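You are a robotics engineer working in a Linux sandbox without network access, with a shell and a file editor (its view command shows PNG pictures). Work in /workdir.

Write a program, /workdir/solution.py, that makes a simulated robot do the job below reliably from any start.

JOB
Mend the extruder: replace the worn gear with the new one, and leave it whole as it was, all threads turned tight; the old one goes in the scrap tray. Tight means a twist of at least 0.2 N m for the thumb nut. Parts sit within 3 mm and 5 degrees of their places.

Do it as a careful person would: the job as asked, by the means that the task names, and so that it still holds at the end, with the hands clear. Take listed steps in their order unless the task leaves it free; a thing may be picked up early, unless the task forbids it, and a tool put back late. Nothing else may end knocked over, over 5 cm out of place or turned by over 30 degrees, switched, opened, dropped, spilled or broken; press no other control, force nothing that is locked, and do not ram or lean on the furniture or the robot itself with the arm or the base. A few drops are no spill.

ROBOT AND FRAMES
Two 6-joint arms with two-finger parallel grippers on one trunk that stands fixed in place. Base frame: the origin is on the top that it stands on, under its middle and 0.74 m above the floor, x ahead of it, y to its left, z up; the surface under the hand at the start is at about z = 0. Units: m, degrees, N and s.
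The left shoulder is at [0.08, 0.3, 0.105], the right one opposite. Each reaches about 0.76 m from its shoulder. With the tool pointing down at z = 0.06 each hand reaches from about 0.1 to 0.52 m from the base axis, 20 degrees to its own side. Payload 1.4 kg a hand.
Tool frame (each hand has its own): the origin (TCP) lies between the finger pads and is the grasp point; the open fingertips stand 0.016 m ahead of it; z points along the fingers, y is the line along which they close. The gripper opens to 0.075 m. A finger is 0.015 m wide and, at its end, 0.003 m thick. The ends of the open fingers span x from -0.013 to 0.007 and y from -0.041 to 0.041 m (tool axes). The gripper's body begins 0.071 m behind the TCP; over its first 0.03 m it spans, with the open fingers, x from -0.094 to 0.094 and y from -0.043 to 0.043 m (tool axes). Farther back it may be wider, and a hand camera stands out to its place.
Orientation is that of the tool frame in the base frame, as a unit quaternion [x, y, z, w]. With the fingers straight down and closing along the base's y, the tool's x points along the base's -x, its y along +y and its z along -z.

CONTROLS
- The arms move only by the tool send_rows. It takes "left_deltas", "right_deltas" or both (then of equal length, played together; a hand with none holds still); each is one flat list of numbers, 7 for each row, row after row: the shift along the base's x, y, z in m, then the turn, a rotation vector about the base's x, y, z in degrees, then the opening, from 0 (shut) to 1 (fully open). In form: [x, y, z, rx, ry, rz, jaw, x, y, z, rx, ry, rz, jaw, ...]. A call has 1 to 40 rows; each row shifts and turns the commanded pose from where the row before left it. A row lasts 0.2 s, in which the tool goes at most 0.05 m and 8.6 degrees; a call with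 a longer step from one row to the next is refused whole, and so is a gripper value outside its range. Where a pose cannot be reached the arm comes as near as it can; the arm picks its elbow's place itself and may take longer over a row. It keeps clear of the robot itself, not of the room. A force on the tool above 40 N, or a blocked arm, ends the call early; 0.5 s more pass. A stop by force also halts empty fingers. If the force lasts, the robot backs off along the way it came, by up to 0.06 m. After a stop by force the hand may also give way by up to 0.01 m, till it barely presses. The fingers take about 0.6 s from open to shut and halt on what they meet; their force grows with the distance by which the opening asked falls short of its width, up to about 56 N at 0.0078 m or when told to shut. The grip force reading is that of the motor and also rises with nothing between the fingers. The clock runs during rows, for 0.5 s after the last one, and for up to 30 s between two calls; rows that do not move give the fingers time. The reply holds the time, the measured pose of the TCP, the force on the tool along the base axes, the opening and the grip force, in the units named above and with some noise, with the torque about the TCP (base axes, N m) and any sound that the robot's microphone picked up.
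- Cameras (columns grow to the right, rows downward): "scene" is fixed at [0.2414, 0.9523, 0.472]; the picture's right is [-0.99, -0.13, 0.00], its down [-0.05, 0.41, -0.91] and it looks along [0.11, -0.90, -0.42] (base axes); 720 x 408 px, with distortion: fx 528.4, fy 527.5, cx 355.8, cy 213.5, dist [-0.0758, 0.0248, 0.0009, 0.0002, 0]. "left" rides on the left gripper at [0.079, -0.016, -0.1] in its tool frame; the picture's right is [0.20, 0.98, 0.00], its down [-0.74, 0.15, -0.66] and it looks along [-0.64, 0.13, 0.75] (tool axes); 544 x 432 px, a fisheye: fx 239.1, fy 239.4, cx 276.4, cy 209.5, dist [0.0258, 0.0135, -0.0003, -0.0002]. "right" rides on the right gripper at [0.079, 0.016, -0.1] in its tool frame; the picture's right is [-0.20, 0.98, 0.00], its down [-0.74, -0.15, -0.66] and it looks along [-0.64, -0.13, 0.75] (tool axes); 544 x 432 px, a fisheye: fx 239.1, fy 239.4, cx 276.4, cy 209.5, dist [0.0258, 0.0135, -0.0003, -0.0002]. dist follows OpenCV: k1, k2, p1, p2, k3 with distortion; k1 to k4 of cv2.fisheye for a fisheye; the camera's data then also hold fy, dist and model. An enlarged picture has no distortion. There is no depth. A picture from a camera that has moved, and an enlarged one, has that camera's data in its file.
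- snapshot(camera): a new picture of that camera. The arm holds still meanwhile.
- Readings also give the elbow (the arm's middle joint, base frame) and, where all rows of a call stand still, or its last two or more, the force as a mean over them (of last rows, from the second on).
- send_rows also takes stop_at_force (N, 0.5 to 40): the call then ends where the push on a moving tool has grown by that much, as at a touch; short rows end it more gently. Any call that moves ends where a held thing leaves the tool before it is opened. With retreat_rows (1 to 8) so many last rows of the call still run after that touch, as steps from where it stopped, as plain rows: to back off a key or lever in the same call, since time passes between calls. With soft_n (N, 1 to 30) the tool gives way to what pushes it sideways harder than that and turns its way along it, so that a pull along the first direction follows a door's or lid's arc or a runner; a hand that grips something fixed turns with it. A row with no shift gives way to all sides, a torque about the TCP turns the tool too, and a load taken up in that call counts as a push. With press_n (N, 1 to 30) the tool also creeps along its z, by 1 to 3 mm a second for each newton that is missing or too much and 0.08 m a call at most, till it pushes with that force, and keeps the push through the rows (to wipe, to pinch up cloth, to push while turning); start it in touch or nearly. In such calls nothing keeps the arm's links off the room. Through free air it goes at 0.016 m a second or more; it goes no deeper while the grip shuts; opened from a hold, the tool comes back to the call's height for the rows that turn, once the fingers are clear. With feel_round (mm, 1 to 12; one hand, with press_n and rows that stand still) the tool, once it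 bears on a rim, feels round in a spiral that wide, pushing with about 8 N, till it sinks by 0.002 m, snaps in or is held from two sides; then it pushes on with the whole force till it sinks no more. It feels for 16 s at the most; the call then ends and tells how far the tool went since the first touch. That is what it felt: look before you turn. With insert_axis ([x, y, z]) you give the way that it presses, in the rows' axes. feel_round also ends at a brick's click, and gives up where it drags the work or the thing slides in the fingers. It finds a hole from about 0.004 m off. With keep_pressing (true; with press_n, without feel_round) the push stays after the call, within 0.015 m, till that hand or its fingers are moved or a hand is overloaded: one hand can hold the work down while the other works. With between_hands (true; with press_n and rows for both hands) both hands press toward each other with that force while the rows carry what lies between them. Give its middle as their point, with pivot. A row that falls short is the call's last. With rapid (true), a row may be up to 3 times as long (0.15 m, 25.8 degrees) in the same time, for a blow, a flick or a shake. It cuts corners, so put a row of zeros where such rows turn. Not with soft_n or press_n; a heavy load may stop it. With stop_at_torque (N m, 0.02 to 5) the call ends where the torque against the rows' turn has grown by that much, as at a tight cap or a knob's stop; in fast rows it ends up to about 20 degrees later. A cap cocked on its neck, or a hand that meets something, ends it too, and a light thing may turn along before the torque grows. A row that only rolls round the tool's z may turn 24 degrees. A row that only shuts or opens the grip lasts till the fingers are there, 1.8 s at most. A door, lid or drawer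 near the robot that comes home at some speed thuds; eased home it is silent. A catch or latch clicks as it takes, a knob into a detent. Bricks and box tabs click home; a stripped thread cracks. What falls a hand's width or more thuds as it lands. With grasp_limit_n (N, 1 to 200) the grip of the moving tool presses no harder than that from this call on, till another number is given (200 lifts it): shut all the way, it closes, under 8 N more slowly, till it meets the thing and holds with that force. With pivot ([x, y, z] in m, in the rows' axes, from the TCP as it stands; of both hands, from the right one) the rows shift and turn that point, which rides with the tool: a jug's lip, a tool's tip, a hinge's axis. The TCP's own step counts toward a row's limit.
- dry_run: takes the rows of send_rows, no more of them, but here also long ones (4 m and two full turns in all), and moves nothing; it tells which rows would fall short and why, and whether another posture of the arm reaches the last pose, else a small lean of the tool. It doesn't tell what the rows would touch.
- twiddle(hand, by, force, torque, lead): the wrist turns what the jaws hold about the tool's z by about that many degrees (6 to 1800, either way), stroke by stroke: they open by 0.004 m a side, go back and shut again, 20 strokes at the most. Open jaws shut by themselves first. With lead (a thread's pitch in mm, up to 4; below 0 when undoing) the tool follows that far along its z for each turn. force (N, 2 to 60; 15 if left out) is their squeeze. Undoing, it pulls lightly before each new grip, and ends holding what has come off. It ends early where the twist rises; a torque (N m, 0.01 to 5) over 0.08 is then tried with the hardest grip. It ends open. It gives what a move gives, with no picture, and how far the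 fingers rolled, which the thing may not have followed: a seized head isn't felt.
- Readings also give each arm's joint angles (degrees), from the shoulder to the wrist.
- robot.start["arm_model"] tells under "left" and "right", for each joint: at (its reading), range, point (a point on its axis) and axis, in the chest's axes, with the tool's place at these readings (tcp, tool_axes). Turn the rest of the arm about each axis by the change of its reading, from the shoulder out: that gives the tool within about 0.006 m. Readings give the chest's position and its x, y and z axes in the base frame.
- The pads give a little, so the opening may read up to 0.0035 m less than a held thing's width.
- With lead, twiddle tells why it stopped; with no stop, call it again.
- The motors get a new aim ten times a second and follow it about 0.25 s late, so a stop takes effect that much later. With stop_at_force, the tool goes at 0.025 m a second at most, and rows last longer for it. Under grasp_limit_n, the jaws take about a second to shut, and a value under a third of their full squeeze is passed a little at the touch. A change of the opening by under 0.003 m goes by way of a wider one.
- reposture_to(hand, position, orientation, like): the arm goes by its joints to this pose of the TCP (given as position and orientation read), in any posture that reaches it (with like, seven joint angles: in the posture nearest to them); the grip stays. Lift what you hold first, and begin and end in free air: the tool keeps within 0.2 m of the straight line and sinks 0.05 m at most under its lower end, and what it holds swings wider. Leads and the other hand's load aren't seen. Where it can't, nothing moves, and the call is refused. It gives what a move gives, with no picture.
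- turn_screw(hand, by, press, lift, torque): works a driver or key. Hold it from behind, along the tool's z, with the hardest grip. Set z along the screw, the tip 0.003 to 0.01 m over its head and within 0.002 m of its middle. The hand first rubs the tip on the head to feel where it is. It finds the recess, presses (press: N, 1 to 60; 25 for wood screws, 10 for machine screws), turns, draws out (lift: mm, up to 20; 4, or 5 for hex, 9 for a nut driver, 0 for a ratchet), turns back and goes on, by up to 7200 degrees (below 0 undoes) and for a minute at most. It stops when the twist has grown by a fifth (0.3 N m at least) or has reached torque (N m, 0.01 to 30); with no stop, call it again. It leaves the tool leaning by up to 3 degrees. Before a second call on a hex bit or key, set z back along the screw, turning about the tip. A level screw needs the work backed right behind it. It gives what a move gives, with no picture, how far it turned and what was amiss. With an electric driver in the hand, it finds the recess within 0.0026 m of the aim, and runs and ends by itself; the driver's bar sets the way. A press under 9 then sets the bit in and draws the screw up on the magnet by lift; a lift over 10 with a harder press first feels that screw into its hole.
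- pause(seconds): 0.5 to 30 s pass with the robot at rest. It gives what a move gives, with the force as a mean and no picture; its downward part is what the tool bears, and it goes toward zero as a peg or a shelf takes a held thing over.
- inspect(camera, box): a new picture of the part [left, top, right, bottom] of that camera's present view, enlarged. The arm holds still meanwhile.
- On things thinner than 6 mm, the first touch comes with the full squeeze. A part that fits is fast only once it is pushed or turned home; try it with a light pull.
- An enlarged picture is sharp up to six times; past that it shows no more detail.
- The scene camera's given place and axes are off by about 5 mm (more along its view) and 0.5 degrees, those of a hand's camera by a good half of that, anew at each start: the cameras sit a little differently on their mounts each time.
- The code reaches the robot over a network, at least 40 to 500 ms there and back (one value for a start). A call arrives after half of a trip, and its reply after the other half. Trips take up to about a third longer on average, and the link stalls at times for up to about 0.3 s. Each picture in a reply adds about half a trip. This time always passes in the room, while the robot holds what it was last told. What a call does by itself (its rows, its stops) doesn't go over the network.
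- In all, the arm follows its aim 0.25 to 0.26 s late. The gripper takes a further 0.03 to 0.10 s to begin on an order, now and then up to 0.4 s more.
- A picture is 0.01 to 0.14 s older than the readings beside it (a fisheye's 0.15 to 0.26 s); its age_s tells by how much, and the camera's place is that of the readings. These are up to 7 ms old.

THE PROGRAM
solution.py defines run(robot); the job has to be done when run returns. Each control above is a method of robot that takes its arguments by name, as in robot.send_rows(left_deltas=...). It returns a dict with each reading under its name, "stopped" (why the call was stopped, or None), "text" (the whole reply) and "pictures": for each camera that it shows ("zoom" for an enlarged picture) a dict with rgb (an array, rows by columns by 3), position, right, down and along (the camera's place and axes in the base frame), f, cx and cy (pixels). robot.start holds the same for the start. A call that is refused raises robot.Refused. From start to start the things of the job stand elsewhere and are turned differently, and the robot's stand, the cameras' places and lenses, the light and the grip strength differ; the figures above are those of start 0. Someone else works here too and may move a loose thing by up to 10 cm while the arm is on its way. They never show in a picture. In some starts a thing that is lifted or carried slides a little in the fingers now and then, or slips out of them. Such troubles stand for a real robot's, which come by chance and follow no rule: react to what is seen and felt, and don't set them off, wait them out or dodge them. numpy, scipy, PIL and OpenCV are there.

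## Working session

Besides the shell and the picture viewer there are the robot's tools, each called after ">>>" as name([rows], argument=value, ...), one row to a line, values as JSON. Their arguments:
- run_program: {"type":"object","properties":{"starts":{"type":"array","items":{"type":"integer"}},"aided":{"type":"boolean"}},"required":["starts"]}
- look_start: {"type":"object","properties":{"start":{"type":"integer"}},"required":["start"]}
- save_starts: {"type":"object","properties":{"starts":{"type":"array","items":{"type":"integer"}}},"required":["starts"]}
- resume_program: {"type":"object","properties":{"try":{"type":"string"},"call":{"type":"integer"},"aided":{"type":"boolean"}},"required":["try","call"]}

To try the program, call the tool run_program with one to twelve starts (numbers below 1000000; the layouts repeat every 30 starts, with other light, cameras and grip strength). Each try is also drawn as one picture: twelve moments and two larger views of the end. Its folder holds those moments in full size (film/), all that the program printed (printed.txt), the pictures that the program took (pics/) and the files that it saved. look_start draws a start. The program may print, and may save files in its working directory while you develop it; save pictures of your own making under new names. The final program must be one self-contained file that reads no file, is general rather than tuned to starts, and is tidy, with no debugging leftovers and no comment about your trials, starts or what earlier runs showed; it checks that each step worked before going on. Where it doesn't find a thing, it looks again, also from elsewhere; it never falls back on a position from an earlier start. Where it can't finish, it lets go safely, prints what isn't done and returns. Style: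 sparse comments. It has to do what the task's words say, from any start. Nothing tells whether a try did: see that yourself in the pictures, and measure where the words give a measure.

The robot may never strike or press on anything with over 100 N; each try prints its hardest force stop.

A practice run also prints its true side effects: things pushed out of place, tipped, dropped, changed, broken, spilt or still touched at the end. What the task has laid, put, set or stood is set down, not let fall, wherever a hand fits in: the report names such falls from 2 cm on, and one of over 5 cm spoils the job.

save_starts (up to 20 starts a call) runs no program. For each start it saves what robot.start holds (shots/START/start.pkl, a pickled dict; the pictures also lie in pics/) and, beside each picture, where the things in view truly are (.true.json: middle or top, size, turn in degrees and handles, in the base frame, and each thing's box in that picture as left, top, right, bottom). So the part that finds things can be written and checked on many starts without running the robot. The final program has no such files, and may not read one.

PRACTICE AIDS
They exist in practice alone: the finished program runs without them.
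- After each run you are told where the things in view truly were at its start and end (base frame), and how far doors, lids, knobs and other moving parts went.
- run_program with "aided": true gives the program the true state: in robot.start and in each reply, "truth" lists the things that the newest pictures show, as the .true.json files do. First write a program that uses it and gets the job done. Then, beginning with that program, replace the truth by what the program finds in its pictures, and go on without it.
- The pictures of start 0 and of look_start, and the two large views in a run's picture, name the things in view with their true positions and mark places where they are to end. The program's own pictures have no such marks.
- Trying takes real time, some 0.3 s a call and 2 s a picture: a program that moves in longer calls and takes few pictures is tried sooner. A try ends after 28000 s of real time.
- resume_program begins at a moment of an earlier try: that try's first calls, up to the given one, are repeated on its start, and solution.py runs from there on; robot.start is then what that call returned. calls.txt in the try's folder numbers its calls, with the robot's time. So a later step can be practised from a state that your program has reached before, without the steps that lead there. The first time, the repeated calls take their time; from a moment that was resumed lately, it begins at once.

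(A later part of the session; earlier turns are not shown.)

```bash
cd /workdir && cat src/10_geom.py src/20_shapes.py src/25_parts.py
```

```text
"""Swap the extruder's worn gear for the new one, guided by a hand camera."""
import itertools

import cv2
import numpy as np
from scipy.ndimage import gaussian_filter1d
from scipy.spatial import ConvexHull
from scipy.spatial.transform import Rotation

UP = np.array([0.0, 0.0, 1.0])
DOWN = np.diag([-1.0, 1.0, -1.0])
FULL_OPENING = 0.075
TIP = 0.016


class Failure(Exception):
    """A step that could not be done."""


# ---------------------------------------------------------------- geometry

def unit(v):
    v = np.asarray(v, float)
    return v / (np.linalg.norm(v, axis=-1, keepdims=True) + 1e-12)


def norm(v):
    return float(np.linalg.norm(v))


def rot(vector):
    return cv2.Rodrigues(np.asarray(vector, float))[0]


def rotvec(R):
    return Rotation.from_matrix(R[:3, :3]).as_rotvec()


def about_z(degrees):
    return rot([0, 0, np.radians(degrees)])


def about_y(degrees):
    return rot([0, np.radians(degrees), 0])


def pose(R=None, p=(0, 0, 0)):
    T = np.eye(4)
    if R is not None:
        T[:3, :3] = R[:3, :3]
    T[:3, 3] = p
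    return T


def inv(T):
    return pose(T.T, -T[:3, :3].T @ T[:3, 3])


def apply(T, points):
    return np.asarray(points, float) @ T[:3, :3].T + T[:3, 3]


def shifted(T, by):
    return pose(T, T[:3, 3] + by)


def above(T, height):
    return shifted(T, height * UP)


def twist(x, centre=np.zeros(3)):
    R = rot(x[3:])
    return pose(R, x[:3] + centre - R @ centre)


def gap(A, B):
    """Shift and turn that lead from pose B to pose A."""
    return np.r_[A[:3, 3] - B[:3, 3], rotvec(A[:3, :3] @ B[:3, :3].T)]


def heading(v):
    return float(np.degrees(np.arctan2(v[1], v[0])))


def tilt(T):
    return float(np.degrees(np.arccos(np.clip(T[2, 2], -1, 1))))


def corners(lo, hi):
    return np.array(list(itertools.product(*zip(lo, hi))), float)


def grid(xs, ys):
    return np.array(list(itertools.product(xs, ys, [0.0])))


def spread(mm, degrees):
    """Standard deviations of a pose, in m and rad."""
    return np.r_[np.broadcast_to(mm, 3) * 1e-3, np.radians(np.broadcast_to(degrees, 3))]


def ramp(a, lo, hi):
    return np.clip((a - lo) / (hi - lo), 0, 1)


# ---------------------------------------------------------------- shapes (given in mm)
# outline(eye) gives points, tangents, outward normals and whether they lie on the silhouette;
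# span(eye, rays) gives where each ray enters and leaves the shape.

class Box:
    def __init__(self, lo, hi, fillet, tone):
        self.lo, self.hi = np.array(lo) * 1e-3, np.array(hi) * 1e-3
        self.fillet, self.tone = fillet * 1e-3, tone
        lo, hi, axes, rows = self.lo + self.fillet, self.hi - self.fillet, np.eye(3), []
        for k, a, b in itertools.product(range(3), (-1, 1), (-1, 1)):
            u, v = a * axes[(k + 1) % 3], b * axes[(k + 2) % 3]
            n = max(2, round((hi[k] - lo[k]) / 0.0025))
            for s in (2 * np.arange(n) + 1) / n - 1:
                rows.append([(lo + hi) / 2 + (u + v + s * axes[k]) * (hi - lo) / 2, axes[k], u, v])
        self.edges = np.array(rows).transpose(1, 0, 2)

    def outline(self, eye):
        return rounded_edges(*self.edges, self.fillet, eye, sharp=self.fillet == 0)

    def span(self, eye, rays):
        inset = 0.3 * self.fillet
        a, b = (self.lo + inset - eye) / (rays + 1e-12), (self.hi - inset - eye) / (rays + 1e-12)
        return np.minimum(a, b).max(1), np.maximum(a, b).min(1)


class Cylinder:
    def __init__(self, x, radius, z0, z1, chamfer, tone, ribs=0.0):
        self.centre, self.radius = np.array([x * 1e-3, 0, 0]), (radius + ribs) * 1e-3
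        self.z, self.chamfer, self.tone = np.array([z0, z1]) * 1e-3, chamfer * 1e-3, tone
        rows = [[self.centre + 1e-3 * point, np.cross(UP, r), face, unit(r + s * UP)]
                for s, z in ((-1, z0), (1, z1)) for r in circle(64 if radius > 8 else 16)
                for point, face in ((radius * r + (z - s * chamfer) * UP, r), ((radius - chamfer) * r + z * UP, s * UP))]
        self.edges = np.array(rows).transpose(1, 0, 2)

    def outline(self, eye):
        pieces = [rounded_edges(*self.edges, 0, eye)]
        d = (eye - self.centre)[:2]
        n = max(2, round((self.z[1] - self.z[0]) / 0.002))
        z = np.linspace(self.z[0] + self.chamfer, self.z[1] - self.chamfer, n + 2)[1:-1, None]
        from_side = norm(d) > self.radius + 0.15 * abs(eye[2] - self.z[1])
        for s in (-1, 1):
            a = np.arctan2(d[1], d[0]) + s * np.arccos(self.radius / max(norm(d), self.radius))
            out = np.tile([np.cos(a), np.sin(a), 0], (n, 1))
            pieces.append((self.centre + self.radius * out + z * UP, np.tile(UP, (n, 1)), out, np.full(n, from_side)))
        return [np.concatenate(p) for p in zip(*pieces)]

    def span(self, eye, rays):
        inset, c = 0.5 * self.chamfer, (eye - self.centre)[:2]
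        a, b = (rays[:, :2] ** 2).sum(1) + 1e-15, rays[:, :2] @ c
        root = np.sqrt(np.maximum(b * b - a * (c @ c - (self.radius - inset) ** 2), 0))
        ends = (self.z + [inset, -inset] - eye[2]) / (rays[:, 2:] + 1e-12)
        return np.maximum((-b - root) / a, ends.min(1)), np.minimum((root - b) / a, ends.max(1))


class Curve:
    """An edge that hides nothing and shows where all of the given faces do."""

    def __init__(self, points, tangents, outward, faces, tone):
        self.points, self.faces, self.tone = np.array(points) * 1e-3, faces, tone
        self.tangents = np.broadcast_to(unit(tangents), self.points.shape)
        self.outward = np.broadcast_to(unit(outward), self.points.shape)

    def outline(self, eye):
        seen = [(unit(eye - self.points) * unit(face)).sum(1) > 0.15 for face in self.faces]
        return self.points, self.tangents, self.outward, np.all(seen, 0)

    def span(self, eye, rays):
        return np.ones(len(rays)), np.zeros(len(rays))


class Placed:
    """A shape that stands at T within a larger body."""

    def __init__(self, shape, T):
        self.shape, self.pose, self.tone = shape, T, shape.tone

    def outline(self, eye):
        points, tangents, outward, keep = self.shape.outline(apply(inv(self.pose), eye))
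        R = self.pose[:3, :3]
        return apply(self.pose, points), tangents @ R.T, outward @ R.T, keep

    def span(self, eye, rays):
        return self.shape.span(apply(inv(self.pose), eye), rays @ self.pose[:3, :3])


class Block:
    """A convex obstacle."""

    def __init__(self, points, margin=0.0):
        self.faces, self.margin = ConvexHull(points).equations, margin

    def distance(self, points):
        return (points @ self.faces[:, :3].T + self.faces[:, 3]).max(-1) - self.margin


def prism(x, radius, z0, z1):
    return np.vstack([[x, 0, z] + radius * circle(12) for z in (z0, z1)])


def capsule(ends, radius):
    ball = radius * unit([c for c in itertools.product((-1, 0, 1), repeat=3) if any(c)])
    return np.vstack([end + ball for end in ends])


def circle(n):
    a = np.arange(n) * 2 * np.pi / n
    return np.c_[np.cos(a), np.sin(a), np.zeros(n)]


def first_hit(bodies, eye, points):
    """The share of the way from the eye to each point that is free of the bodies, given as (shapes, pose)."""
    free = np.ones(len(points))
    for shapes, T in bodies:
        origin = apply(inv(T), eye)
        rays = apply(inv(T), points) - origin
        for shape in shapes:
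            enter, leave = shape.span(origin, rays)
            free = np.where((enter < leave) & (leave > 0), np.minimum(free, enter), free)
    return free


def rounded_edges(points, tangents, u, v, fillet, eye, sharp=False):
    """The outline along edges between faces u and v; sharp ones also show inside the silhouette."""
    out = unit(np.cross(tangents, points - eye))
    out *= np.sign((out * (u + v)).sum(1))[:, None]
    first, second = (((eye - points) * face).sum(1) > 0 for face in (u, v))
    return points + fillet * out, tangents, out, first | second if sharp else first ^ second


def hole(x, radius, z, side, tone):
    r = circle(20)
    return Curve([x, 0, z] + radius * r, np.cross(UP, r), -r, [side * UP], tone)


def creases(radius, bore, z, funnel, chamfer=0.8):
    """The rings on the end of a chamfered cylinder with a countersunk bore."""
    up, rim, hub = np.sign(z) * UP, circle(48), circle(20)
    rings = ((rim, radius, chamfer, [rim, rim + up]), (rim, radius - chamfer, 0, [up, 2 * rim + up]),
             (hub, bore + funnel, 0, [up]), (hub, bore, funnel, [up, up - 2 * hub]))
    return [Curve(z * UP + size * r - depth * up, np.cross(UP, r), r, faces, 'crease') for r, size, depth, faces in rings]


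def tub(x, y, height, corner, tone):
    centres = np.clip(np.hypot(x, y) * circle(160), (corner - x, corner - y, 0), (x - corner, y - corner, 0))
    out = unit(np.hypot(x, y) * circle(160) - centres)
    rims = [Curve(centres + corner * out + z * UP, np.cross(UP, out), out, [s * out], tone) for z, s in ((0, 1), (height, -1))]
    return rims + [Placed(Box((a - 3, 3 - b, 0), (a - 1, b - 3, height), 0, None), pose(about_z(yaw + half)))
                   for a, b, yaw in ((x, y, 0), (y, x, 90)) for half in (0, 180)]


def fingers(width):
    lines = []
    for s in (-1, 1):
        for a, b, out, n in (((7.2, 2.6, 14), (7.2, 7.56, -13.1), (0, s, 0), 24),
                             ((7.2, 7.56, -13.1), (7.6, 10.8, -22), (0, s, 0), 8),
                             ((5.5, 0.5, 16), (5.5, 1.7, 16), (1, 0, 1), 8)):
            points = (np.linspace(a, b, n) + [0, width * 500, 0]) * [1, s, 1]
            lines.append(Curve(points, points[-1] - points[0], out, [(1, 0, 0)], 'black'))
    return lines


def finger_hulls(width):
    """Each finger as two convex pieces, in the tool frame."""
    tip = [(7, 0, 16), (7, 2.5, 16), (-8, 0, 16), (-8, 2.5, 16)]
    middle = [(7, 0, -13), (7, 7.6, -13), (-42, 0, -13), (-42, 7.6, -13)]
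    root = [(11, 0, -60), (11, 28, -60), (-94, 0, -52), (-94, 20, -52)]
    return [(np.array(piece) * 1e-3 + [0, width / 2, 0]) * [1, s, 1]
            for s in (-1, 1) for piece in (tip + middle, middle + root)]


# The extruder's frame: origin on the bench under its middle, x from the gear toward the idler.
STUD_X, STUD_TOP = 0.040, 0.082
SHAFT_X, SHAFT_TOP = -0.012, 0.066
DECK_TOP, POST_TOP, COVER_TOP = 0.038, 0.061, 0.071

BODY = [Box((-50, -35, 0), (50, 35, 5), 1.7, 'dark'),
        Box((-50, -25, 30), (50, 25, 38), 2, 'orange'),
        Box((31, -20, 35), (49, 20, 61), 2, 'orange'),
        Box((-49, -20, 35), (-31, 20, 61), 2, 'orange'),
        Box((26, -20, 2), (41, 20, 33), 2, None),
        Box((-33, -21, 4), (9, 21, 31), 2, None),
        Box((50, -11, 0), (71.7, 11, 4.4), 0.5, None),
        Box((-71.7, -11, 0), (-50, 11, 4.4), 0.5, None),
        Cylinder(40, 3, 57, 82, 1.4, 'any'),
        Cylinder(-40, 3, 57, 82, 1.4, 'any'),
        Cylinder(-12, 4, 34, 66, 1, 'any'),
        Cylinder(14, 11, 44, 53, 0.8, 'any'),
        Cylinder(14, 4, 34, 58, 1, None)]
COVER = [Box((-52, -22, -5), (52, 22, 5), 0, 'blue')] + [
    hole(x, radius, 5 * side, side, 'blue')
    for x, radius in ((-40, 3.5), (-12, 4.5), (12, 4.5), (40, 3.5)) for side in (-1, 1)]
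NUT = [Cylinder(0, 13.5, -3, 8, 0.8, 'black', 0.4), Cylinder(0, 8, -8, -1, 0.8, 'black'),
       *creases(13.5, 3.4, 8, 0.6), *creases(8, 3.4, -8, 0.6)]
GEAR = [Cylinder(0, 12.5, -10.5, 10.5, 0.8, 'any', 0.5), *creases(12.5, 4.25, 10.5, 1), *creases(12.5, 4.25, -10.5, 1)]
TRAY = tub(65, 50, 30, 8, 'red')
LEAFLET = [Placed(Box((-211, 0, 4), (211, 1, 306), 0, 'paper'), pose(rot([-np.pi / 6, 0, 0]), (0, -0.0945, 0)))]

EXTRUDER_HULLS = [corners((-0.05, -0.035, 0), (0.05, 0.035, 0.005)),
                  corners((-0.072, -0.011, 0), (0.072, 0.011, 0.008)),
                  corners((-0.05, -0.025, 0), (0.05, 0.025, DECK_TOP)),
                  corners((0.031, -0.02, 0), (0.049, 0.02, POST_TOP)),
                  corners((-0.049, -0.02, 0), (-0.031, 0.02, POST_TOP)),
                  prism(STUD_X, 0.003, POST_TOP, STUD_TOP), prism(-STUD_X, 0.003, POST_TOP, STUD_TOP),
                  prism(SHAFT_X, 0.004, DECK_TOP, SHAFT_TOP),
                  prism(0.014, 0.011, DECK_TOP, 0.053), prism(0.014, 0.004, DECK_TOP, 0.058)]
EXTRUDER_VIEW = np.vstack([corners((-0.058, -0.043, 0), (0.058, 0.043, 0)), corners((-0.06, -0.03, 0.06), (0.06, 0.03, 0.085))])
TRAY_HULL = corners((-0.065, -0.05, 0), (0.065, 0.05, 0.03))
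TRAY_FLOOR = 0.004
ROUND_THE_TRAY = [TRAY_HULL + (0.127 * i, 0.097 * j, 0) for i in (-1, 0, 1) for j in (-1, 0, 1) if i or j]
LEAFLET_HULL = np.array([(x, y, z) for x in (-0.211, 0.211) for y, z in ((-0.096, 0), (0.059, 0.266), (0.097, 0))])
TRUNK_HULLS = [prism(0, 0.05, 0, 0.1), capsule([(0, 0, 0.08), (-0.16, 0, 0.55)], 0.022), prism(-0.16, 0.022, 0.53, 0.68)]


class Thing:
    """Something that is known by its outline and by a patch of colour, of this radius at this height in its frame."""

    def __init__(self, name, shapes, hull, tone, radius, height=0.0, fewest_edges=40):
        self.name, self.shapes, self.hull, self.fewest_edges = name, shapes, hull, fewest_edges
        self.tone, self.radius, self.patch = tone, radius, height * UP
        self.round, self.base = isinstance(shapes[0], Cylinder), -hull[:, 2].min()
        self.pose, self.mounted = None, False

    def surroundings(self, T, margin):
        return apply(T, self.hull + margin * unit(self.hull))

    def resting(self, R, place):
        return pose(R, place - (self.hull @ R.T)[:, 2].min() * UP)

    def stances(self, yaw, fallen):
        """Orientations to try in a search, and by how many degrees each may be off."""
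        if not self.round:
            return [about_z(yaw + a) for a in range(-84, 85, 14)], (30, 30, 8) if fallen else (2, 2, 8)
        if not fallen:
            return [np.eye(3)], (3, 3, 0)
        return [about_z(a) @ about_y(b) for b in range(0, 181, 45) for a in range(0, 360, 45 if b % 180 else 360)], (24, 24, 0)


class Part(Thing):
    """A part of the extruder. Its frame is at its middle; the pads hold it `hold` above that.

    It is free of its stud or shaft when it is `depth` above its seat.
    """

    def __init__(self, name, shapes, hull, tone, radius, hold, x, floor, pin_top):
        super().__init__(name, shapes, hull, tone, radius)
        self.hold, self.width, self.opening = hold, np.ptp(hull[:, 1]), np.ptp(hull[:, 1]) + 0.014
        self.seat, self.depth = pose(p=(x, 0, floor + self.base)), pin_top - floor

    def rise(self, T):
        """How far the tool has to go up from T to lift the part clear."""
        return max(self.depth + 0.01, 0.062 - T[2, 3])


def make_nut(name, x):
    return Part(name, NUT, prism(0, 0.0135, -0.008, 0.008), 'black', 0.011, 0.002, x, COVER_TOP, STUD_TOP)


def make_gear(name, tone):
    return Part(name, GEAR, prism(0, 0.0125, -0.0105, 0.0105), tone, 0.012, 0.004, SHAFT_X, DECK_TOP, SHAFT_TOP)


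def make_cover():
    hull = corners((-0.052, -0.022, -0.005), (0.052, 0.022, 0.005))
    return Part('cover', COVER, hull, 'blue', 0.03, 0.004, 0, POST_TOP, STUD_TOP)
```

```bash
cd /workdir && cat src/30_vision.py src/40_arm.py
```

```text
# ---------------------------------------------------------------- pictures

class Picture:
    def __init__(self, data):
        self.rgb = np.asarray(data['rgb'], np.float32)
        u, _, vt = np.linalg.svd(np.c_[data['right'], data['down'], data['along']])
        self.pose = pose(u @ vt, data['position'])
        self.focal = np.array([data['f'], data.get('fy', data['f'])])
        self.centre = np.array([data['cx'], data['cy']])
        self.size = np.array(self.rgb.shape[1::-1])
        self.model = data.get('model')
        self.dist = np.asarray(data.get('dist', np.zeros(5)), float)
        self.hidden = np.zeros(self.rgb.shape[:2], np.uint8)
        self.tones, self.edges = tone_maps(self.rgb), {}

    def pixels(self, points):
        P, k = apply(inv(self.pose), points), self.dist
        if self.model == 'fisheye':
            r = np.hypot(P[..., 0], P[..., 1]) + 1e-12
            t = np.arctan2(r, P[..., 2])
            xy = P[..., :2] * (t * np.polyval([*k[::-1], 1], t * t) / r)[..., None]
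        else:
            xy = P[..., :2] / np.maximum(P[..., 2:], 1e-3)
            if self.model:
                x, y = xy[..., 0], xy[..., 1]
                q = np.minimum(x * x + y * y, 1.2)
                g = 1 + q * (k[0] + q * (k[1] + q * k[4])) + 2 * k[2] * y + 2 * k[3] * x
                xy = np.stack([x * g + k[3] * q, y * g + k[2] * q], -1)
        return np.clip(xy * self.focal + self.centre, -2e4, 2e4)

    def rays(self, pixels):
        K = np.array([[self.focal[0], 0, self.centre[0]], [0, self.focal[1], self.centre[1]], [0, 0, 1]])
        undistort = cv2.fisheye.undistortPoints if self.model == 'fisheye' else cv2.undistortPoints
        xy = undistort(np.array(pixels, float).reshape(-1, 1, 2), K, self.dist).reshape(-1, 2)
        return unit(np.c_[xy, np.ones(len(xy))] @ self.pose[:3, :3].T)

    def at_height(self, pixels, z):
        rays, eye = self.rays(pixels), self.pose[:3, 3]
        return eye + rays * (z - eye[2]) / np.minimum(rays[:, 2:], -1e-3)

    def sample(self, image, pixels):
        u, v = np.moveaxis(np.clip(np.rint(pixels), 0, self.size - 1).astype(int), -1, 0)
        return image[v, u]

    def edge_strength(self, pixels, normals, within):
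        """From 0 to 1, how clear an edge runs across each normal within so many pixels."""
        if not self.edges:
            smooth = cv2.GaussianBlur(np.sqrt(self.rgb + 8), (0, 0), 1.2)
            gx, gy = (cv2.Sobel(smooth, -1, *order, scale=2.8) for order in ((1, 0), (0, 1)))
            xx, xy, yy = (cv2.GaussianBlur((a * b).sum(2), (0, 0), 1) for a, b in ((gx, gx), (gx, gy), (gy, gy)))
            slopes = np.sqrt(np.abs([c * c * xx + 2 * c * s * xy + s * s * yy for c, s, _ in circle(24)[:12].tolist()]))
            clear = np.maximum(slopes - 2 * np.roll(slopes, 6, 0), 0)
            self.edges[0] = clear / (clear + 1.5)
        if within not in self.edges:
            disc = cv2.getStructuringElement(cv2.MORPH_ELLIPSE, (2 * within + 1,) * 2)
            self.edges = {0: self.edges[0], within: np.array([cv2.dilate(e, disc) for e in self.edges[0]])}
        u, v = np.moveaxis(np.clip(np.rint(pixels), 0, self.size - 1).astype(int), -1, 0)
        direction = np.rint(np.arctan2(normals[:, 1], normals[:, 0]) * 12 / np.pi).astype(int) % 12
        return self.edges[within][direction, v, u]

    def shows(self, pixels):
        inside = (pixels > 3).all(-1) & (pixels < self.size - 4).all(-1)
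        return inside & (self.sample(self.hidden, pixels) == 0)

    def scale(self, point):
        """Pixels to a metre at that point."""
        across = 1e-3 * unit(np.cross(point - self.pose[:3, 3], self.pose[:3, 1]))
        return norm(self.pixels(point + across) - self.pixels(point)) * 1e3

    def silhouette(self, points, margin=0):
        mask, points = np.zeros_like(self.hidden), points[apply(inv(self.pose), points)[:, 2] > 0.01]
        if len(points):
            hull = cv2.convexHull(np.rint(self.pixels(points)).astype(np.int32))
            cv2.fillConvexPoly(mask, hull, 1)
            cv2.polylines(mask, [hull], True, 1, 2 * int(margin) + 1)
        return mask

    def share(self, tone, points):
        inside = self.silhouette(points) > self.hidden
        return self.tones[tone][inside].sum() / (inside.sum() + 1)

    def patches(self, tone, places, radius):
        """For each place, how much more of the colour there is within that radius than round it."""
        uv = self.pixels(places)
        pixel_radius = radius * self.focal[0] / np.linalg.norm(places - self.pose[:3, 3], axis=1, keepdims=True)
        sums = cv2.integral(np.dstack([self.tones[tone], self.tones['any']]) * (self.hidden == 0)[..., None])

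        def within(r):
            (u0, v0), (u1, v1) = (np.clip(np.rint(uv + 0.5 + s * r), 0, self.size).astype(int).T for s in (-1, 1))
            return (sums[v1, u1] - sums[v0, u1] - sums[v1, u0] + sums[v0, u0]).T

        inner, area = within(pixel_radius), 4 * pixel_radius[:, 0] ** 2
        outer = within(2 * pixel_radius) - inner
        return inner[0] / (0.5 * inner[1] + 0.5 * area) - outer[0] / (outer[1] + 1)

    def box_around(self, points):
        uv = self.pixels(points)
        lo = np.clip(uv.min(0), 0, self.size - 24)
        hi = np.clip(uv.max(0), lo + 24, self.size)
        return [int(v) for v in (*lo, *hi)]


class Camera:
    def __init__(self, robot, name):
        self.robot, self.name, self.lens = robot, name, Picture(robot.start['pictures'][name])

    def picture(self, T, points=None):
        """A picture from the camera standing at T, enlarged round the points if any."""
        self.lens.pose = T
        box = None if points is None else self.lens.box_around(points)
        if box is None or box[2] - box[0] > 0.7 * self.lens.size[0]:
            picture = Picture(self.robot.snapshot(camera=self.name)['pictures'][self.name])
        else:
            picture = Picture(self.robot.inspect(camera=self.name, box=box)['pictures']['zoom'])
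        picture.pose = T
        if picture.model == 'fisheye':
            cv2.circle(picture.hidden, (picture.size // 2).tolist(), int(picture.size[0]) // 2 + 88, 1, 200)
        return picture


def tone_maps(rgb):
    """How much each pixel looks like each of the colours of the job, from 0 to 1."""
    r, g, b = cv2.split(cv2.GaussianBlur(rgb, (0, 0), 0.8))
    top, low = np.maximum(np.maximum(r, g), b), np.minimum(np.minimum(r, g), b)
    warm, hue = (r - b) / (top + 5), (g - b) / (np.abs(r - b) + 1)
    return {
        'blue': ramp((b - r) / (top + 15), 0.2, 0.45) * (g > r) * (b > g),
        'red': ramp(warm, 0.5, 0.65) * ramp(hue, 0.2, 0.12),
        'orange': ramp(warm, 0.68, 0.8) * ramp(g / (r + 1), 0.55, 0.48) * ramp((g - b) / (r + 1), 0.08, 0.16),
        'brass': ramp(warm, 0.62, 0.76) * ramp(hue, 0.3, 0.4),
        'purple': ramp((np.minimum(r, b) - g) / (top + 15), 0.05, 0.15),
        'wood': ramp(warm, 0.12, 0.22) * ramp(warm, 0.76, 0.62),
        'paper': ramp((top - low) / (top + 5), 0.3, 0.2) * ramp(top, 130, 160),
        'dark': ramp(top, 130, 90) * ramp((top - low) / (top + 20), 0.4, 0.25),
        'black': ramp(top, 150, 90),
        'any': np.ones_like(top),
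        'crease': np.full_like(top, 0.7),
    }


def visible_outline(picture, shapes, T, others):
    """Points on the outline of a body that the picture should show, with their normals in it."""
    eye = picture.pose[:3, 3]
    drawn = [s for s in shapes if s.tone]
    pieces = [s.outline(apply(inv(T), eye)) for s in drawn]
    owner = np.concatenate([np.full(len(p[0]), i) for i, p in enumerate(pieces)])
    P, tangents, outward, keep = (np.concatenate(p) for p in zip(*pieces))
    P, tangents, outward, owner = P[keep], tangents[keep], outward[keep], owner[keep]
    uv = picture.pixels(apply(T, P))
    keep = picture.shows(uv)
    for k, (group, U) in enumerate([(shapes, T), *others]):
        origin = apply(inv(U), eye)
        rays = apply(inv(U) @ T, P) - origin
        limit = 1 - 0.001 / np.linalg.norm(rays, axis=1)
        for shape in group:
            enter, leave = shape.span(origin, rays)
            own = owner == (drawn.index(shape) if k == 0 and shape.tone else -1)
            keep &= own | (enter >= leave) | (enter >= limit)
    normals = unit(picture.pixels(apply(T, P + 1e-4 * tangents)) - uv)[:, ::-1] * [1, -1]
    normals *= np.sign(((picture.pixels(apply(T, P + 1e-4 * outward)) - uv) * normals).sum(1))[:, None]
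    return P[keep], uv[keep], normals[keep], np.array([s.tone for s in drawn])[owner[keep]]


def nearest_edges(picture, uv, normals, tones, reach):
    """Where each outline point meets an edge with its colour inside, and how sure that is."""
    steps = np.arange(-reach - 3, reach + 3.01, 0.5)
    lines = (uv[:, None] + steps[:, None] * normals[:, None]).astype(np.float32)
    along = (normals[:, None, ::-1] * [1.5, -1.5]).astype(np.float32)
    profile = sum(cv2.remap(picture.rgb, lines + k * along, None, cv2.INTER_LINEAR, borderMode=cv2.BORDER_REPLICATE)
                  for k in (-1, 0, 1)) / 3
    slope = 45 * np.linalg.norm(gaussian_filter1d(np.sqrt(profile + 8), 1.6, axis=1, order=1), axis=2)
    match = np.zeros(slope.shape)
    for tone in set(tones):
        match[tones == tone] = cv2.remap(picture.tones[tone], lines[tones == tone], None, cv2.INTER_LINEAR)
    inner, outer = match[:, 1:-11], match[:, 11:-1] * ~np.isin(tones, ('any', 'crease'))[:, None]
    before, here, after, steps = slope[:, 5:-7], slope[:, 6:-6], slope[:, 7:-5], steps[6:-6]
    score = here / (here + 8) * (0.2 + 0.8 * inner) * (1 - 0.6 * outer) * ((here >= before) & (here > after))
    i = np.arange(len(uv)), (score * np.exp(-0.5 * (steps / reach) ** 2)).argmax(1)
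    fine = 0.25 * (before[i] - after[i]) / np.minimum(before[i] + after[i] - 2 * here[i], -1e-6)
    return uv + (steps[i[1]] + np.clip(fine, -0.5, 0.5))[:, None] * normals, score[i]


class Fit:
    """The pose near `start` at which a body's outline lies on the edges of the picture.

    The guess may be off by sigma, in the body's axes; edges are sought within reach pixels.
    """

    def __init__(self, picture, shapes, guess, sigma, reach, others=(), start=np.zeros(6)):
        x, prior = start, np.diag((sigma + 1e-5) ** -2.0)
        self.pose, self.quality, self.count, self.information = guess @ twist(x), 0.0, 0, np.zeros((6, 6))
        for share in (1, 0.7, 0.45, 0.2, 0):
            P, uv, normals, tones = visible_outline(picture, shapes, self.pose, others)
            if len(P) < 10:
                return
            width = max(3, round(share * reach))
            found, score = nearest_edges(picture, uv, normals, tones, width)

            def misses(x):
                return ((picture.pixels(apply(guess @ twist(x), P)) - found) * normals).sum(1)

            for tight in (0.7, 0.45, 0.3, 0.3):
                r = misses(x)
                J = np.stack([(misses(x + e) - r) / 1e-5 for e in 1e-5 * np.eye(6)], 1)
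                weight = score / (1 + (r / (tight * width)) ** 2) ** 2 * (3 / width) ** 2
                self.information = J.T @ (J * weight[:, None])
                x = x - np.linalg.solve(self.information + prior, J.T @ (weight * r) + prior @ x)
            self.pose = guess @ twist(x)
        good = (np.abs(misses(x)) < 1.4) & (score > 0.1) & (picture.edge_strength(found, normals, 1) > 0.15)
        self.quality, self.count = float(good.mean()), int(good.sum())
        self.debug = [(picture, P, normals, found, score, width)], good  #DEV


def match(picture, shapes, guesses, span, others=(), tries=3):
    """The best fit among all poses within span of any of the guesses."""
    starts = []
    for guess in guesses:
        P, uv, normals, tones = visible_outline(picture, shapes, guess, others)
        if len(P) < 10:
            continue
        P, uv, normals, tones = (a[::1 + len(P) // 160] for a in (P, uv, normals, tones))
        J = np.stack([((picture.pixels(apply(guess @ twist(e), P)) - uv) * normals).sum(1) for e in np.diag(span) / 100], 1)
        _, extent, axes = np.linalg.svd(100 * J / np.sqrt(len(P)), full_matrices=False)
        step = next(s for s in itertools.count(2) if np.prod(2 * np.round(extent / s) + 1) < 8000 / len(guesses) ** 0.5)
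        cells = np.array(list(itertools.product(*(range(-n, n + 1) for n in np.round(extent / step).astype(int)))))
        moves = cells * step / (extent + 1e-9) @ axes * span
        moved = P @ Rotation.from_rotvec(moves[:, 3:]).as_matrix().transpose(0, 2, 1) + moves[:, None, :3]
        uv = picture.pixels(apply(guess, moved))
        votes = picture.edge_strength(uv, normals, step)
        for tone in set(tones) - {'any', 'crease'}:
            i = tones == tone
            votes[:, i] *= 0.3 + 1.2 * picture.sample(picture.tones[tone], uv[:, i] - (step + 1) * normals[i])
        score = np.where(picture.shows(uv), votes, 0.2).mean(1)
        for _ in range(tries):
            k = score.argmax()
            if score[k] > 0:
                starts.append((score[k], guess, moves[k], 2 * step))
            score[np.abs(cells - cells[k]).max(1) <= 1] = 0
    starts.sort(key=lambda start: -start[0])
    fits = [Fit(picture, shapes, guess, span, reach, others, x) for _, guess, x, reach in starts[:tries + len(guesses) // 2]]
    return max(fits + [Fit(picture, shapes, guesses[0], span, 6, others)], key=lambda fit: fit.quality * fit.count ** 0.3)


# ---------------------------------------------------------------- one arm

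MOVING_JOINTS = [0, 1, 3, 4, 5, 6]
PALM_HULL = corners((-0.1, -0.06, -0.12), (0.012, 0.06, -0.058))


class Arm:
    """Kinematics, a running estimate of how the true hand differs from its readings, and moves."""

    def __init__(self, robot, side):
        self.robot, self.side = robot, side
        start = robot.start
        model = start['arm_model'][side]
        chest = pose(np.array(start['chest axes']).T, start['chest position'])
        self.zero = np.radians(np.array(model['at'])[MOVING_JOINTS])
        self.limits = np.radians(np.array(model['range'])[MOVING_JOINTS])
        self.points = apply(chest, np.array(model['point'])[MOVING_JOINTS])
        self.axes = unit(np.array(model['axis'])[MOVING_JOINTS] @ chest[:3, :3].T)
        self.home = chest @ pose(Rotation.from_matrix(np.array(model['tool_axes']).T).as_matrix(), model['tcp'])
        self.foot = self.points[0] * [1, 1, 0]
        # Errors: of the arm as a whole (about the anchor), of each joint's zero, and of the tool.
        self.errors = np.zeros(18)
        self.doubt = np.diag(np.r_[spread(20, (1, 1, 3)), np.radians([1, 1, 1, 3, 2, 3]), spread(1.5, 0.4)] ** 2)
        self.anchor = self.home[:3, 3]
        self.note(start)
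        self.aim, self.jaw = self.reading, self.width
        self.camera = Camera(robot, side)
        self.mount = inv(self.reading) @ self.camera.lens.pose

    def chain(self, q):
        T, points, axes = np.eye(4), [], []
        for point, axis, angle in zip(self.points, self.axes, q - self.zero):
            points.append(T[:3, :3] @ point + T[:3, 3])
            axes.append(T[:3, :3] @ axis)
            R = rot(axis * angle)
            T = T @ pose(R, point - R @ point)
        return T @ self.home, np.array(points), np.array(axes)

    def inverse(self, T, q):
        for _ in range(25):
            here, points, axes = self.chain(q)
            miss = gap(T, here)
            if np.abs(miss).max() < 1e-5:
                return (q + np.pi) % (2 * np.pi) - np.pi
            J = np.r_[np.cross(axes, here[:3, 3] - points).T, axes.T]
            step = np.linalg.solve(J.T @ J + 1e-6 * np.eye(6), J.T @ miss)
            q = q + step * min(1, 0.6 / np.abs(step).max())
        return None

    def tool_at(self, q, errors=None):
        e = self.errors if errors is None else errors
        return twist(e[:6], self.anchor) @ self.chain(q + e[6:12])[0] @ twist(e[12:])

    def joints_for(self, T, slack=1.0):
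        """Joint readings that bring the true tool to T, or None where they come within slack degrees of an end."""
        e = self.errors
        seed = self.zero.copy()
        seed[0] += np.radians(heading(T[:3, 3] - self.foot) - heading(self.home[:3, 3] - self.foot)) * self.axes[0, 2]
        q = self.inverse(inv(twist(e[:6], self.anchor)) @ T @ inv(twist(e[12:])), seed)
        return None if q is None or self.slack(q - e[6:12]) < slack else q - e[6:12]

    def slack(self, q):
        return float(np.degrees(min((q - self.limits[:, 0]).min(), (self.limits[:, 1] - q).min())))

    @property
    def tool(self):
        return self.tool_at(self.q)

    def learn(self, fit, T):
        """Update the errors from the hand camera's fit of a body that stands at T."""
        in_hand = inv(self.tool) @ fit.pose
        self.doubt[:6, :6] += np.diag(spread(0.25, 0.06) ** 2)
        noise = np.linalg.inv(0.3 * fit.information + np.diag(spread(30, 20) ** -2.0)) + np.diag(spread(0.1, 0.1) ** 2)
        e = self.errors

        def miss(errors):
            return gap(inv(T) @ self.tool_at(self.q, errors) @ in_hand, np.eye(4))

        for _ in range(3):
            r = miss(e)
            H = np.stack([(miss(e + d) - r) / 1e-5 for d in 1e-5 * np.eye(18)], 1)
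            gain = self.doubt @ H.T @ np.linalg.inv(H @ self.doubt @ H.T + noise)
            e = self.errors - gain @ (r + H @ (self.errors - e))
        dev('learn', fmt(miss(self.errors)), '->', fmt(miss(e)), 'sd', fmt(np.sqrt(np.diag(noise))))  #DEV
        self.errors, self.doubt = e, self.doubt - gain @ H @ self.doubt

    def note(self, reply):
        side = self.side
        self.reading = pose(Rotation.from_quat(reply[side + '_orientation']).as_matrix(), reply[side + '_position'])
        rounded = np.radians(np.array(reply[side + '_joint angles'])[MOVING_JOINTS])
        exact = self.inverse(self.reading, rounded)
        self.q = rounded if exact is None else (rounded + 2 * exact) / 3
        self.width = reply[side + '_grip_width']
        self.force = np.array(reply[side + '_contact_force'])
        self.moment = np.array(reply[side + '_moment'])
        self.stopped = reply['stopped']

    def follow(self, path, speed=0.03, turn=8.0, rest=1, **options):
        """Go through a path of joint readings and openings, by at most speed (m) and turn (degrees) a row."""
        rows, aim = [], self.aim
        for item in [*path, *[None] * rest]:
            step = np.zeros(6)
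            if isinstance(item, np.ndarray):
                goal = self.chain(item)[0]
                step, aim = gap(goal, aim), goal
                step[3:] = np.degrees(step[3:])
            elif item is not None:
                self.jaw = item
            n = int(max(norm(step[:3]) / speed, norm(step[3:]) / turn)) + 1
            rows += [[*(step / n).tolist(), min(1.0, self.jaw / FULL_OPENING)]] * n
        if turn > 8.5:
            options['rapid'] = True
        for i in range(0, len(rows), 40):
            deltas = [v for row in rows[i:i + 40] for v in row]
            self.note(self.robot.send_rows(**{self.side + '_deltas': deltas}, **options))
            if self.stopped:
                dev('stopped:', self.stopped)  #DEV
                self.aim = self.reading
                if any(name.startswith('stop_at') for name in options):
                    return False
                raise Failure(f'the arm was stopped ({self.stopped})')
        self.aim = aim
        return True

    def path(self, poses):
        path = [self.joints_for(T, -1.0) for T in poses]
        if any(q is None for q in path):
            raise Failure('a pose is out of reach')
        return path

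    def line(self, T, speed=0.01, **options):
        """Move the true tool straight to T."""
        here = self.tool
        step = gap(T, here)
        n = int(max(norm(step[:3]) / 0.02, norm(step[3:]) / 0.12)) + 1
        return self.follow(self.path(twist(step * (k + 1) / n, here[:3, 3]) @ here for k in range(n)), speed, **options)

    def steer(self, T, heights):
        """Come down over T by way of these heights, making up for the joints' friction at each."""
        for height in heights:
            self.aim = twist(0.7 * gap(self.reading, self.aim), self.aim[:3, 3]) @ self.aim
            self.line(above(T, height))
            dev('steer', fmt(gap(self.tool, above(T, height))), self.force)  #DEV

    def lower(self, T, start, end, step=0.0025):
        """Go down from start to end above T in short steps; tell whether something bore the tool on the way."""
        free, lag = self.force[2], self.tool[2, 3] - T[2, 3] - start
        for height in np.linspace(start, end, 2 + int((start - end) / step - 0.01))[1:]:
            self.line(above(T, height))
            dev('lower', f'{height * 1000:.1f}', fmt(gap(self.tool, above(T, height))), self.force)  #DEV
            if (self.tool[2, 3] - T[2, 3] - height - lag) / 0.003 + (self.force[2] - free) / 16 > 1:
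                return True
        return False

    def wiggle(self, radius):
        """Stir the tool round where it is told to be."""
        centre = self.aim
        goals = [shifted(centre, radius * step) for step in (*circle(8), circle(8)[0], np.zeros(3))]
        self.follow([self.inverse(goal, self.q) for goal in goals])

    def grip(self, width, **options):
        self.follow([width], **options)

    def spheres(self, q, width):
        """Centres and radii that outline the fingers, hand, camera, wrist and forearm."""
        tips = [(x, s * (width * 500 + y), z, 0.5)
                for z, back, thick in ((16, -8, 2.5), (11, -14, 3.3), (6, -20, 4), (0, -27, 5), (-13, -42, 8),
                                       (-30, -62, 14), (-50, -94, 22))
                for x in (back, (2 * back + 7) / 3, (back + 14) / 3, 7) for y in (0, thick) for s in (-1, 1)]
        palm = [(x, y, -75, 22) for x in (-80, -45, -5) for y in (-40, 0, 40)]
        hand = np.array(tips + palm + [(-45, 0, z, 35) for z in (-110, -140, -170, -200)] + [(35, 0, -118, 22)]) * 1e-3
        hand = np.vstack([hand, [*apply(self.mount, (0, 0, -0.008)), 0.022]])
        joints = apply(twist(self.errors[:6], self.anchor), self.chain(q + self.errors[6:12])[1])
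        limb = np.vstack([np.linspace(joints[2], joints[3], 5), joints[4]])
        return np.vstack([apply(self.tool_at(q), hand[:, :3]), limb]), np.r_[hand[:, 3], np.full(len(limb), 0.045)]

    def links(self):
        """Convex pieces that hold the arm as it stands, from its foot plate out."""
        tool, joints = self.tool, self.chain(self.q)[1]
        bend = joints[2] + 0.06 * unit(joints[2] - joints[1])
        limbs = [self.foot, joints[1]], joints[1:3], [bend, *joints[2:4]], [*joints[3:], apply(tool, (-0.045, 0, -0.11))]
        hand = [PALM_HULL, corners((0, -0.035, -0.13), (0.105, 0.035, -0.09))]
        return [self.foot + corners((-0.036, -0.1, 0), (0.036, 0.1, 0.008)), *(capsule(ends, 0.047) for ends in limbs),
                *(apply(tool, hull) for hull in hand + finger_hulls(self.width))]

    def picture(self, points=None):
        """A picture from the hand, with the fingers masked."""
        tool = self.tool
        picture = self.camera.picture(tool @ self.mount, points)
        for hull in [PALM_HULL, *finger_hulls(self.width)]:
            picture.hidden |= picture.silhouette(apply(tool, hull), 2 + 0.0007 * picture.scale(tool[:3, 3]))
        return picture

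    def find_fingers(self):
        """Correct the camera's place on the hand by where it sees the fingertips."""
        tool = self.tool
        picture = self.picture(apply(tool, corners((0, -0.05, -0.02), (0.01, 0.05, 0.03))))
        picture.hidden[:] = 0
        fit = match(picture, fingers(self.width), [tool], spread(9, 0.05))
        dev_draw(fit, 'fingers')  #DEV
        if fit.quality < 0.7:
            return False
        self.mount = inv(fit.pose) @ picture.pose
        return True
```

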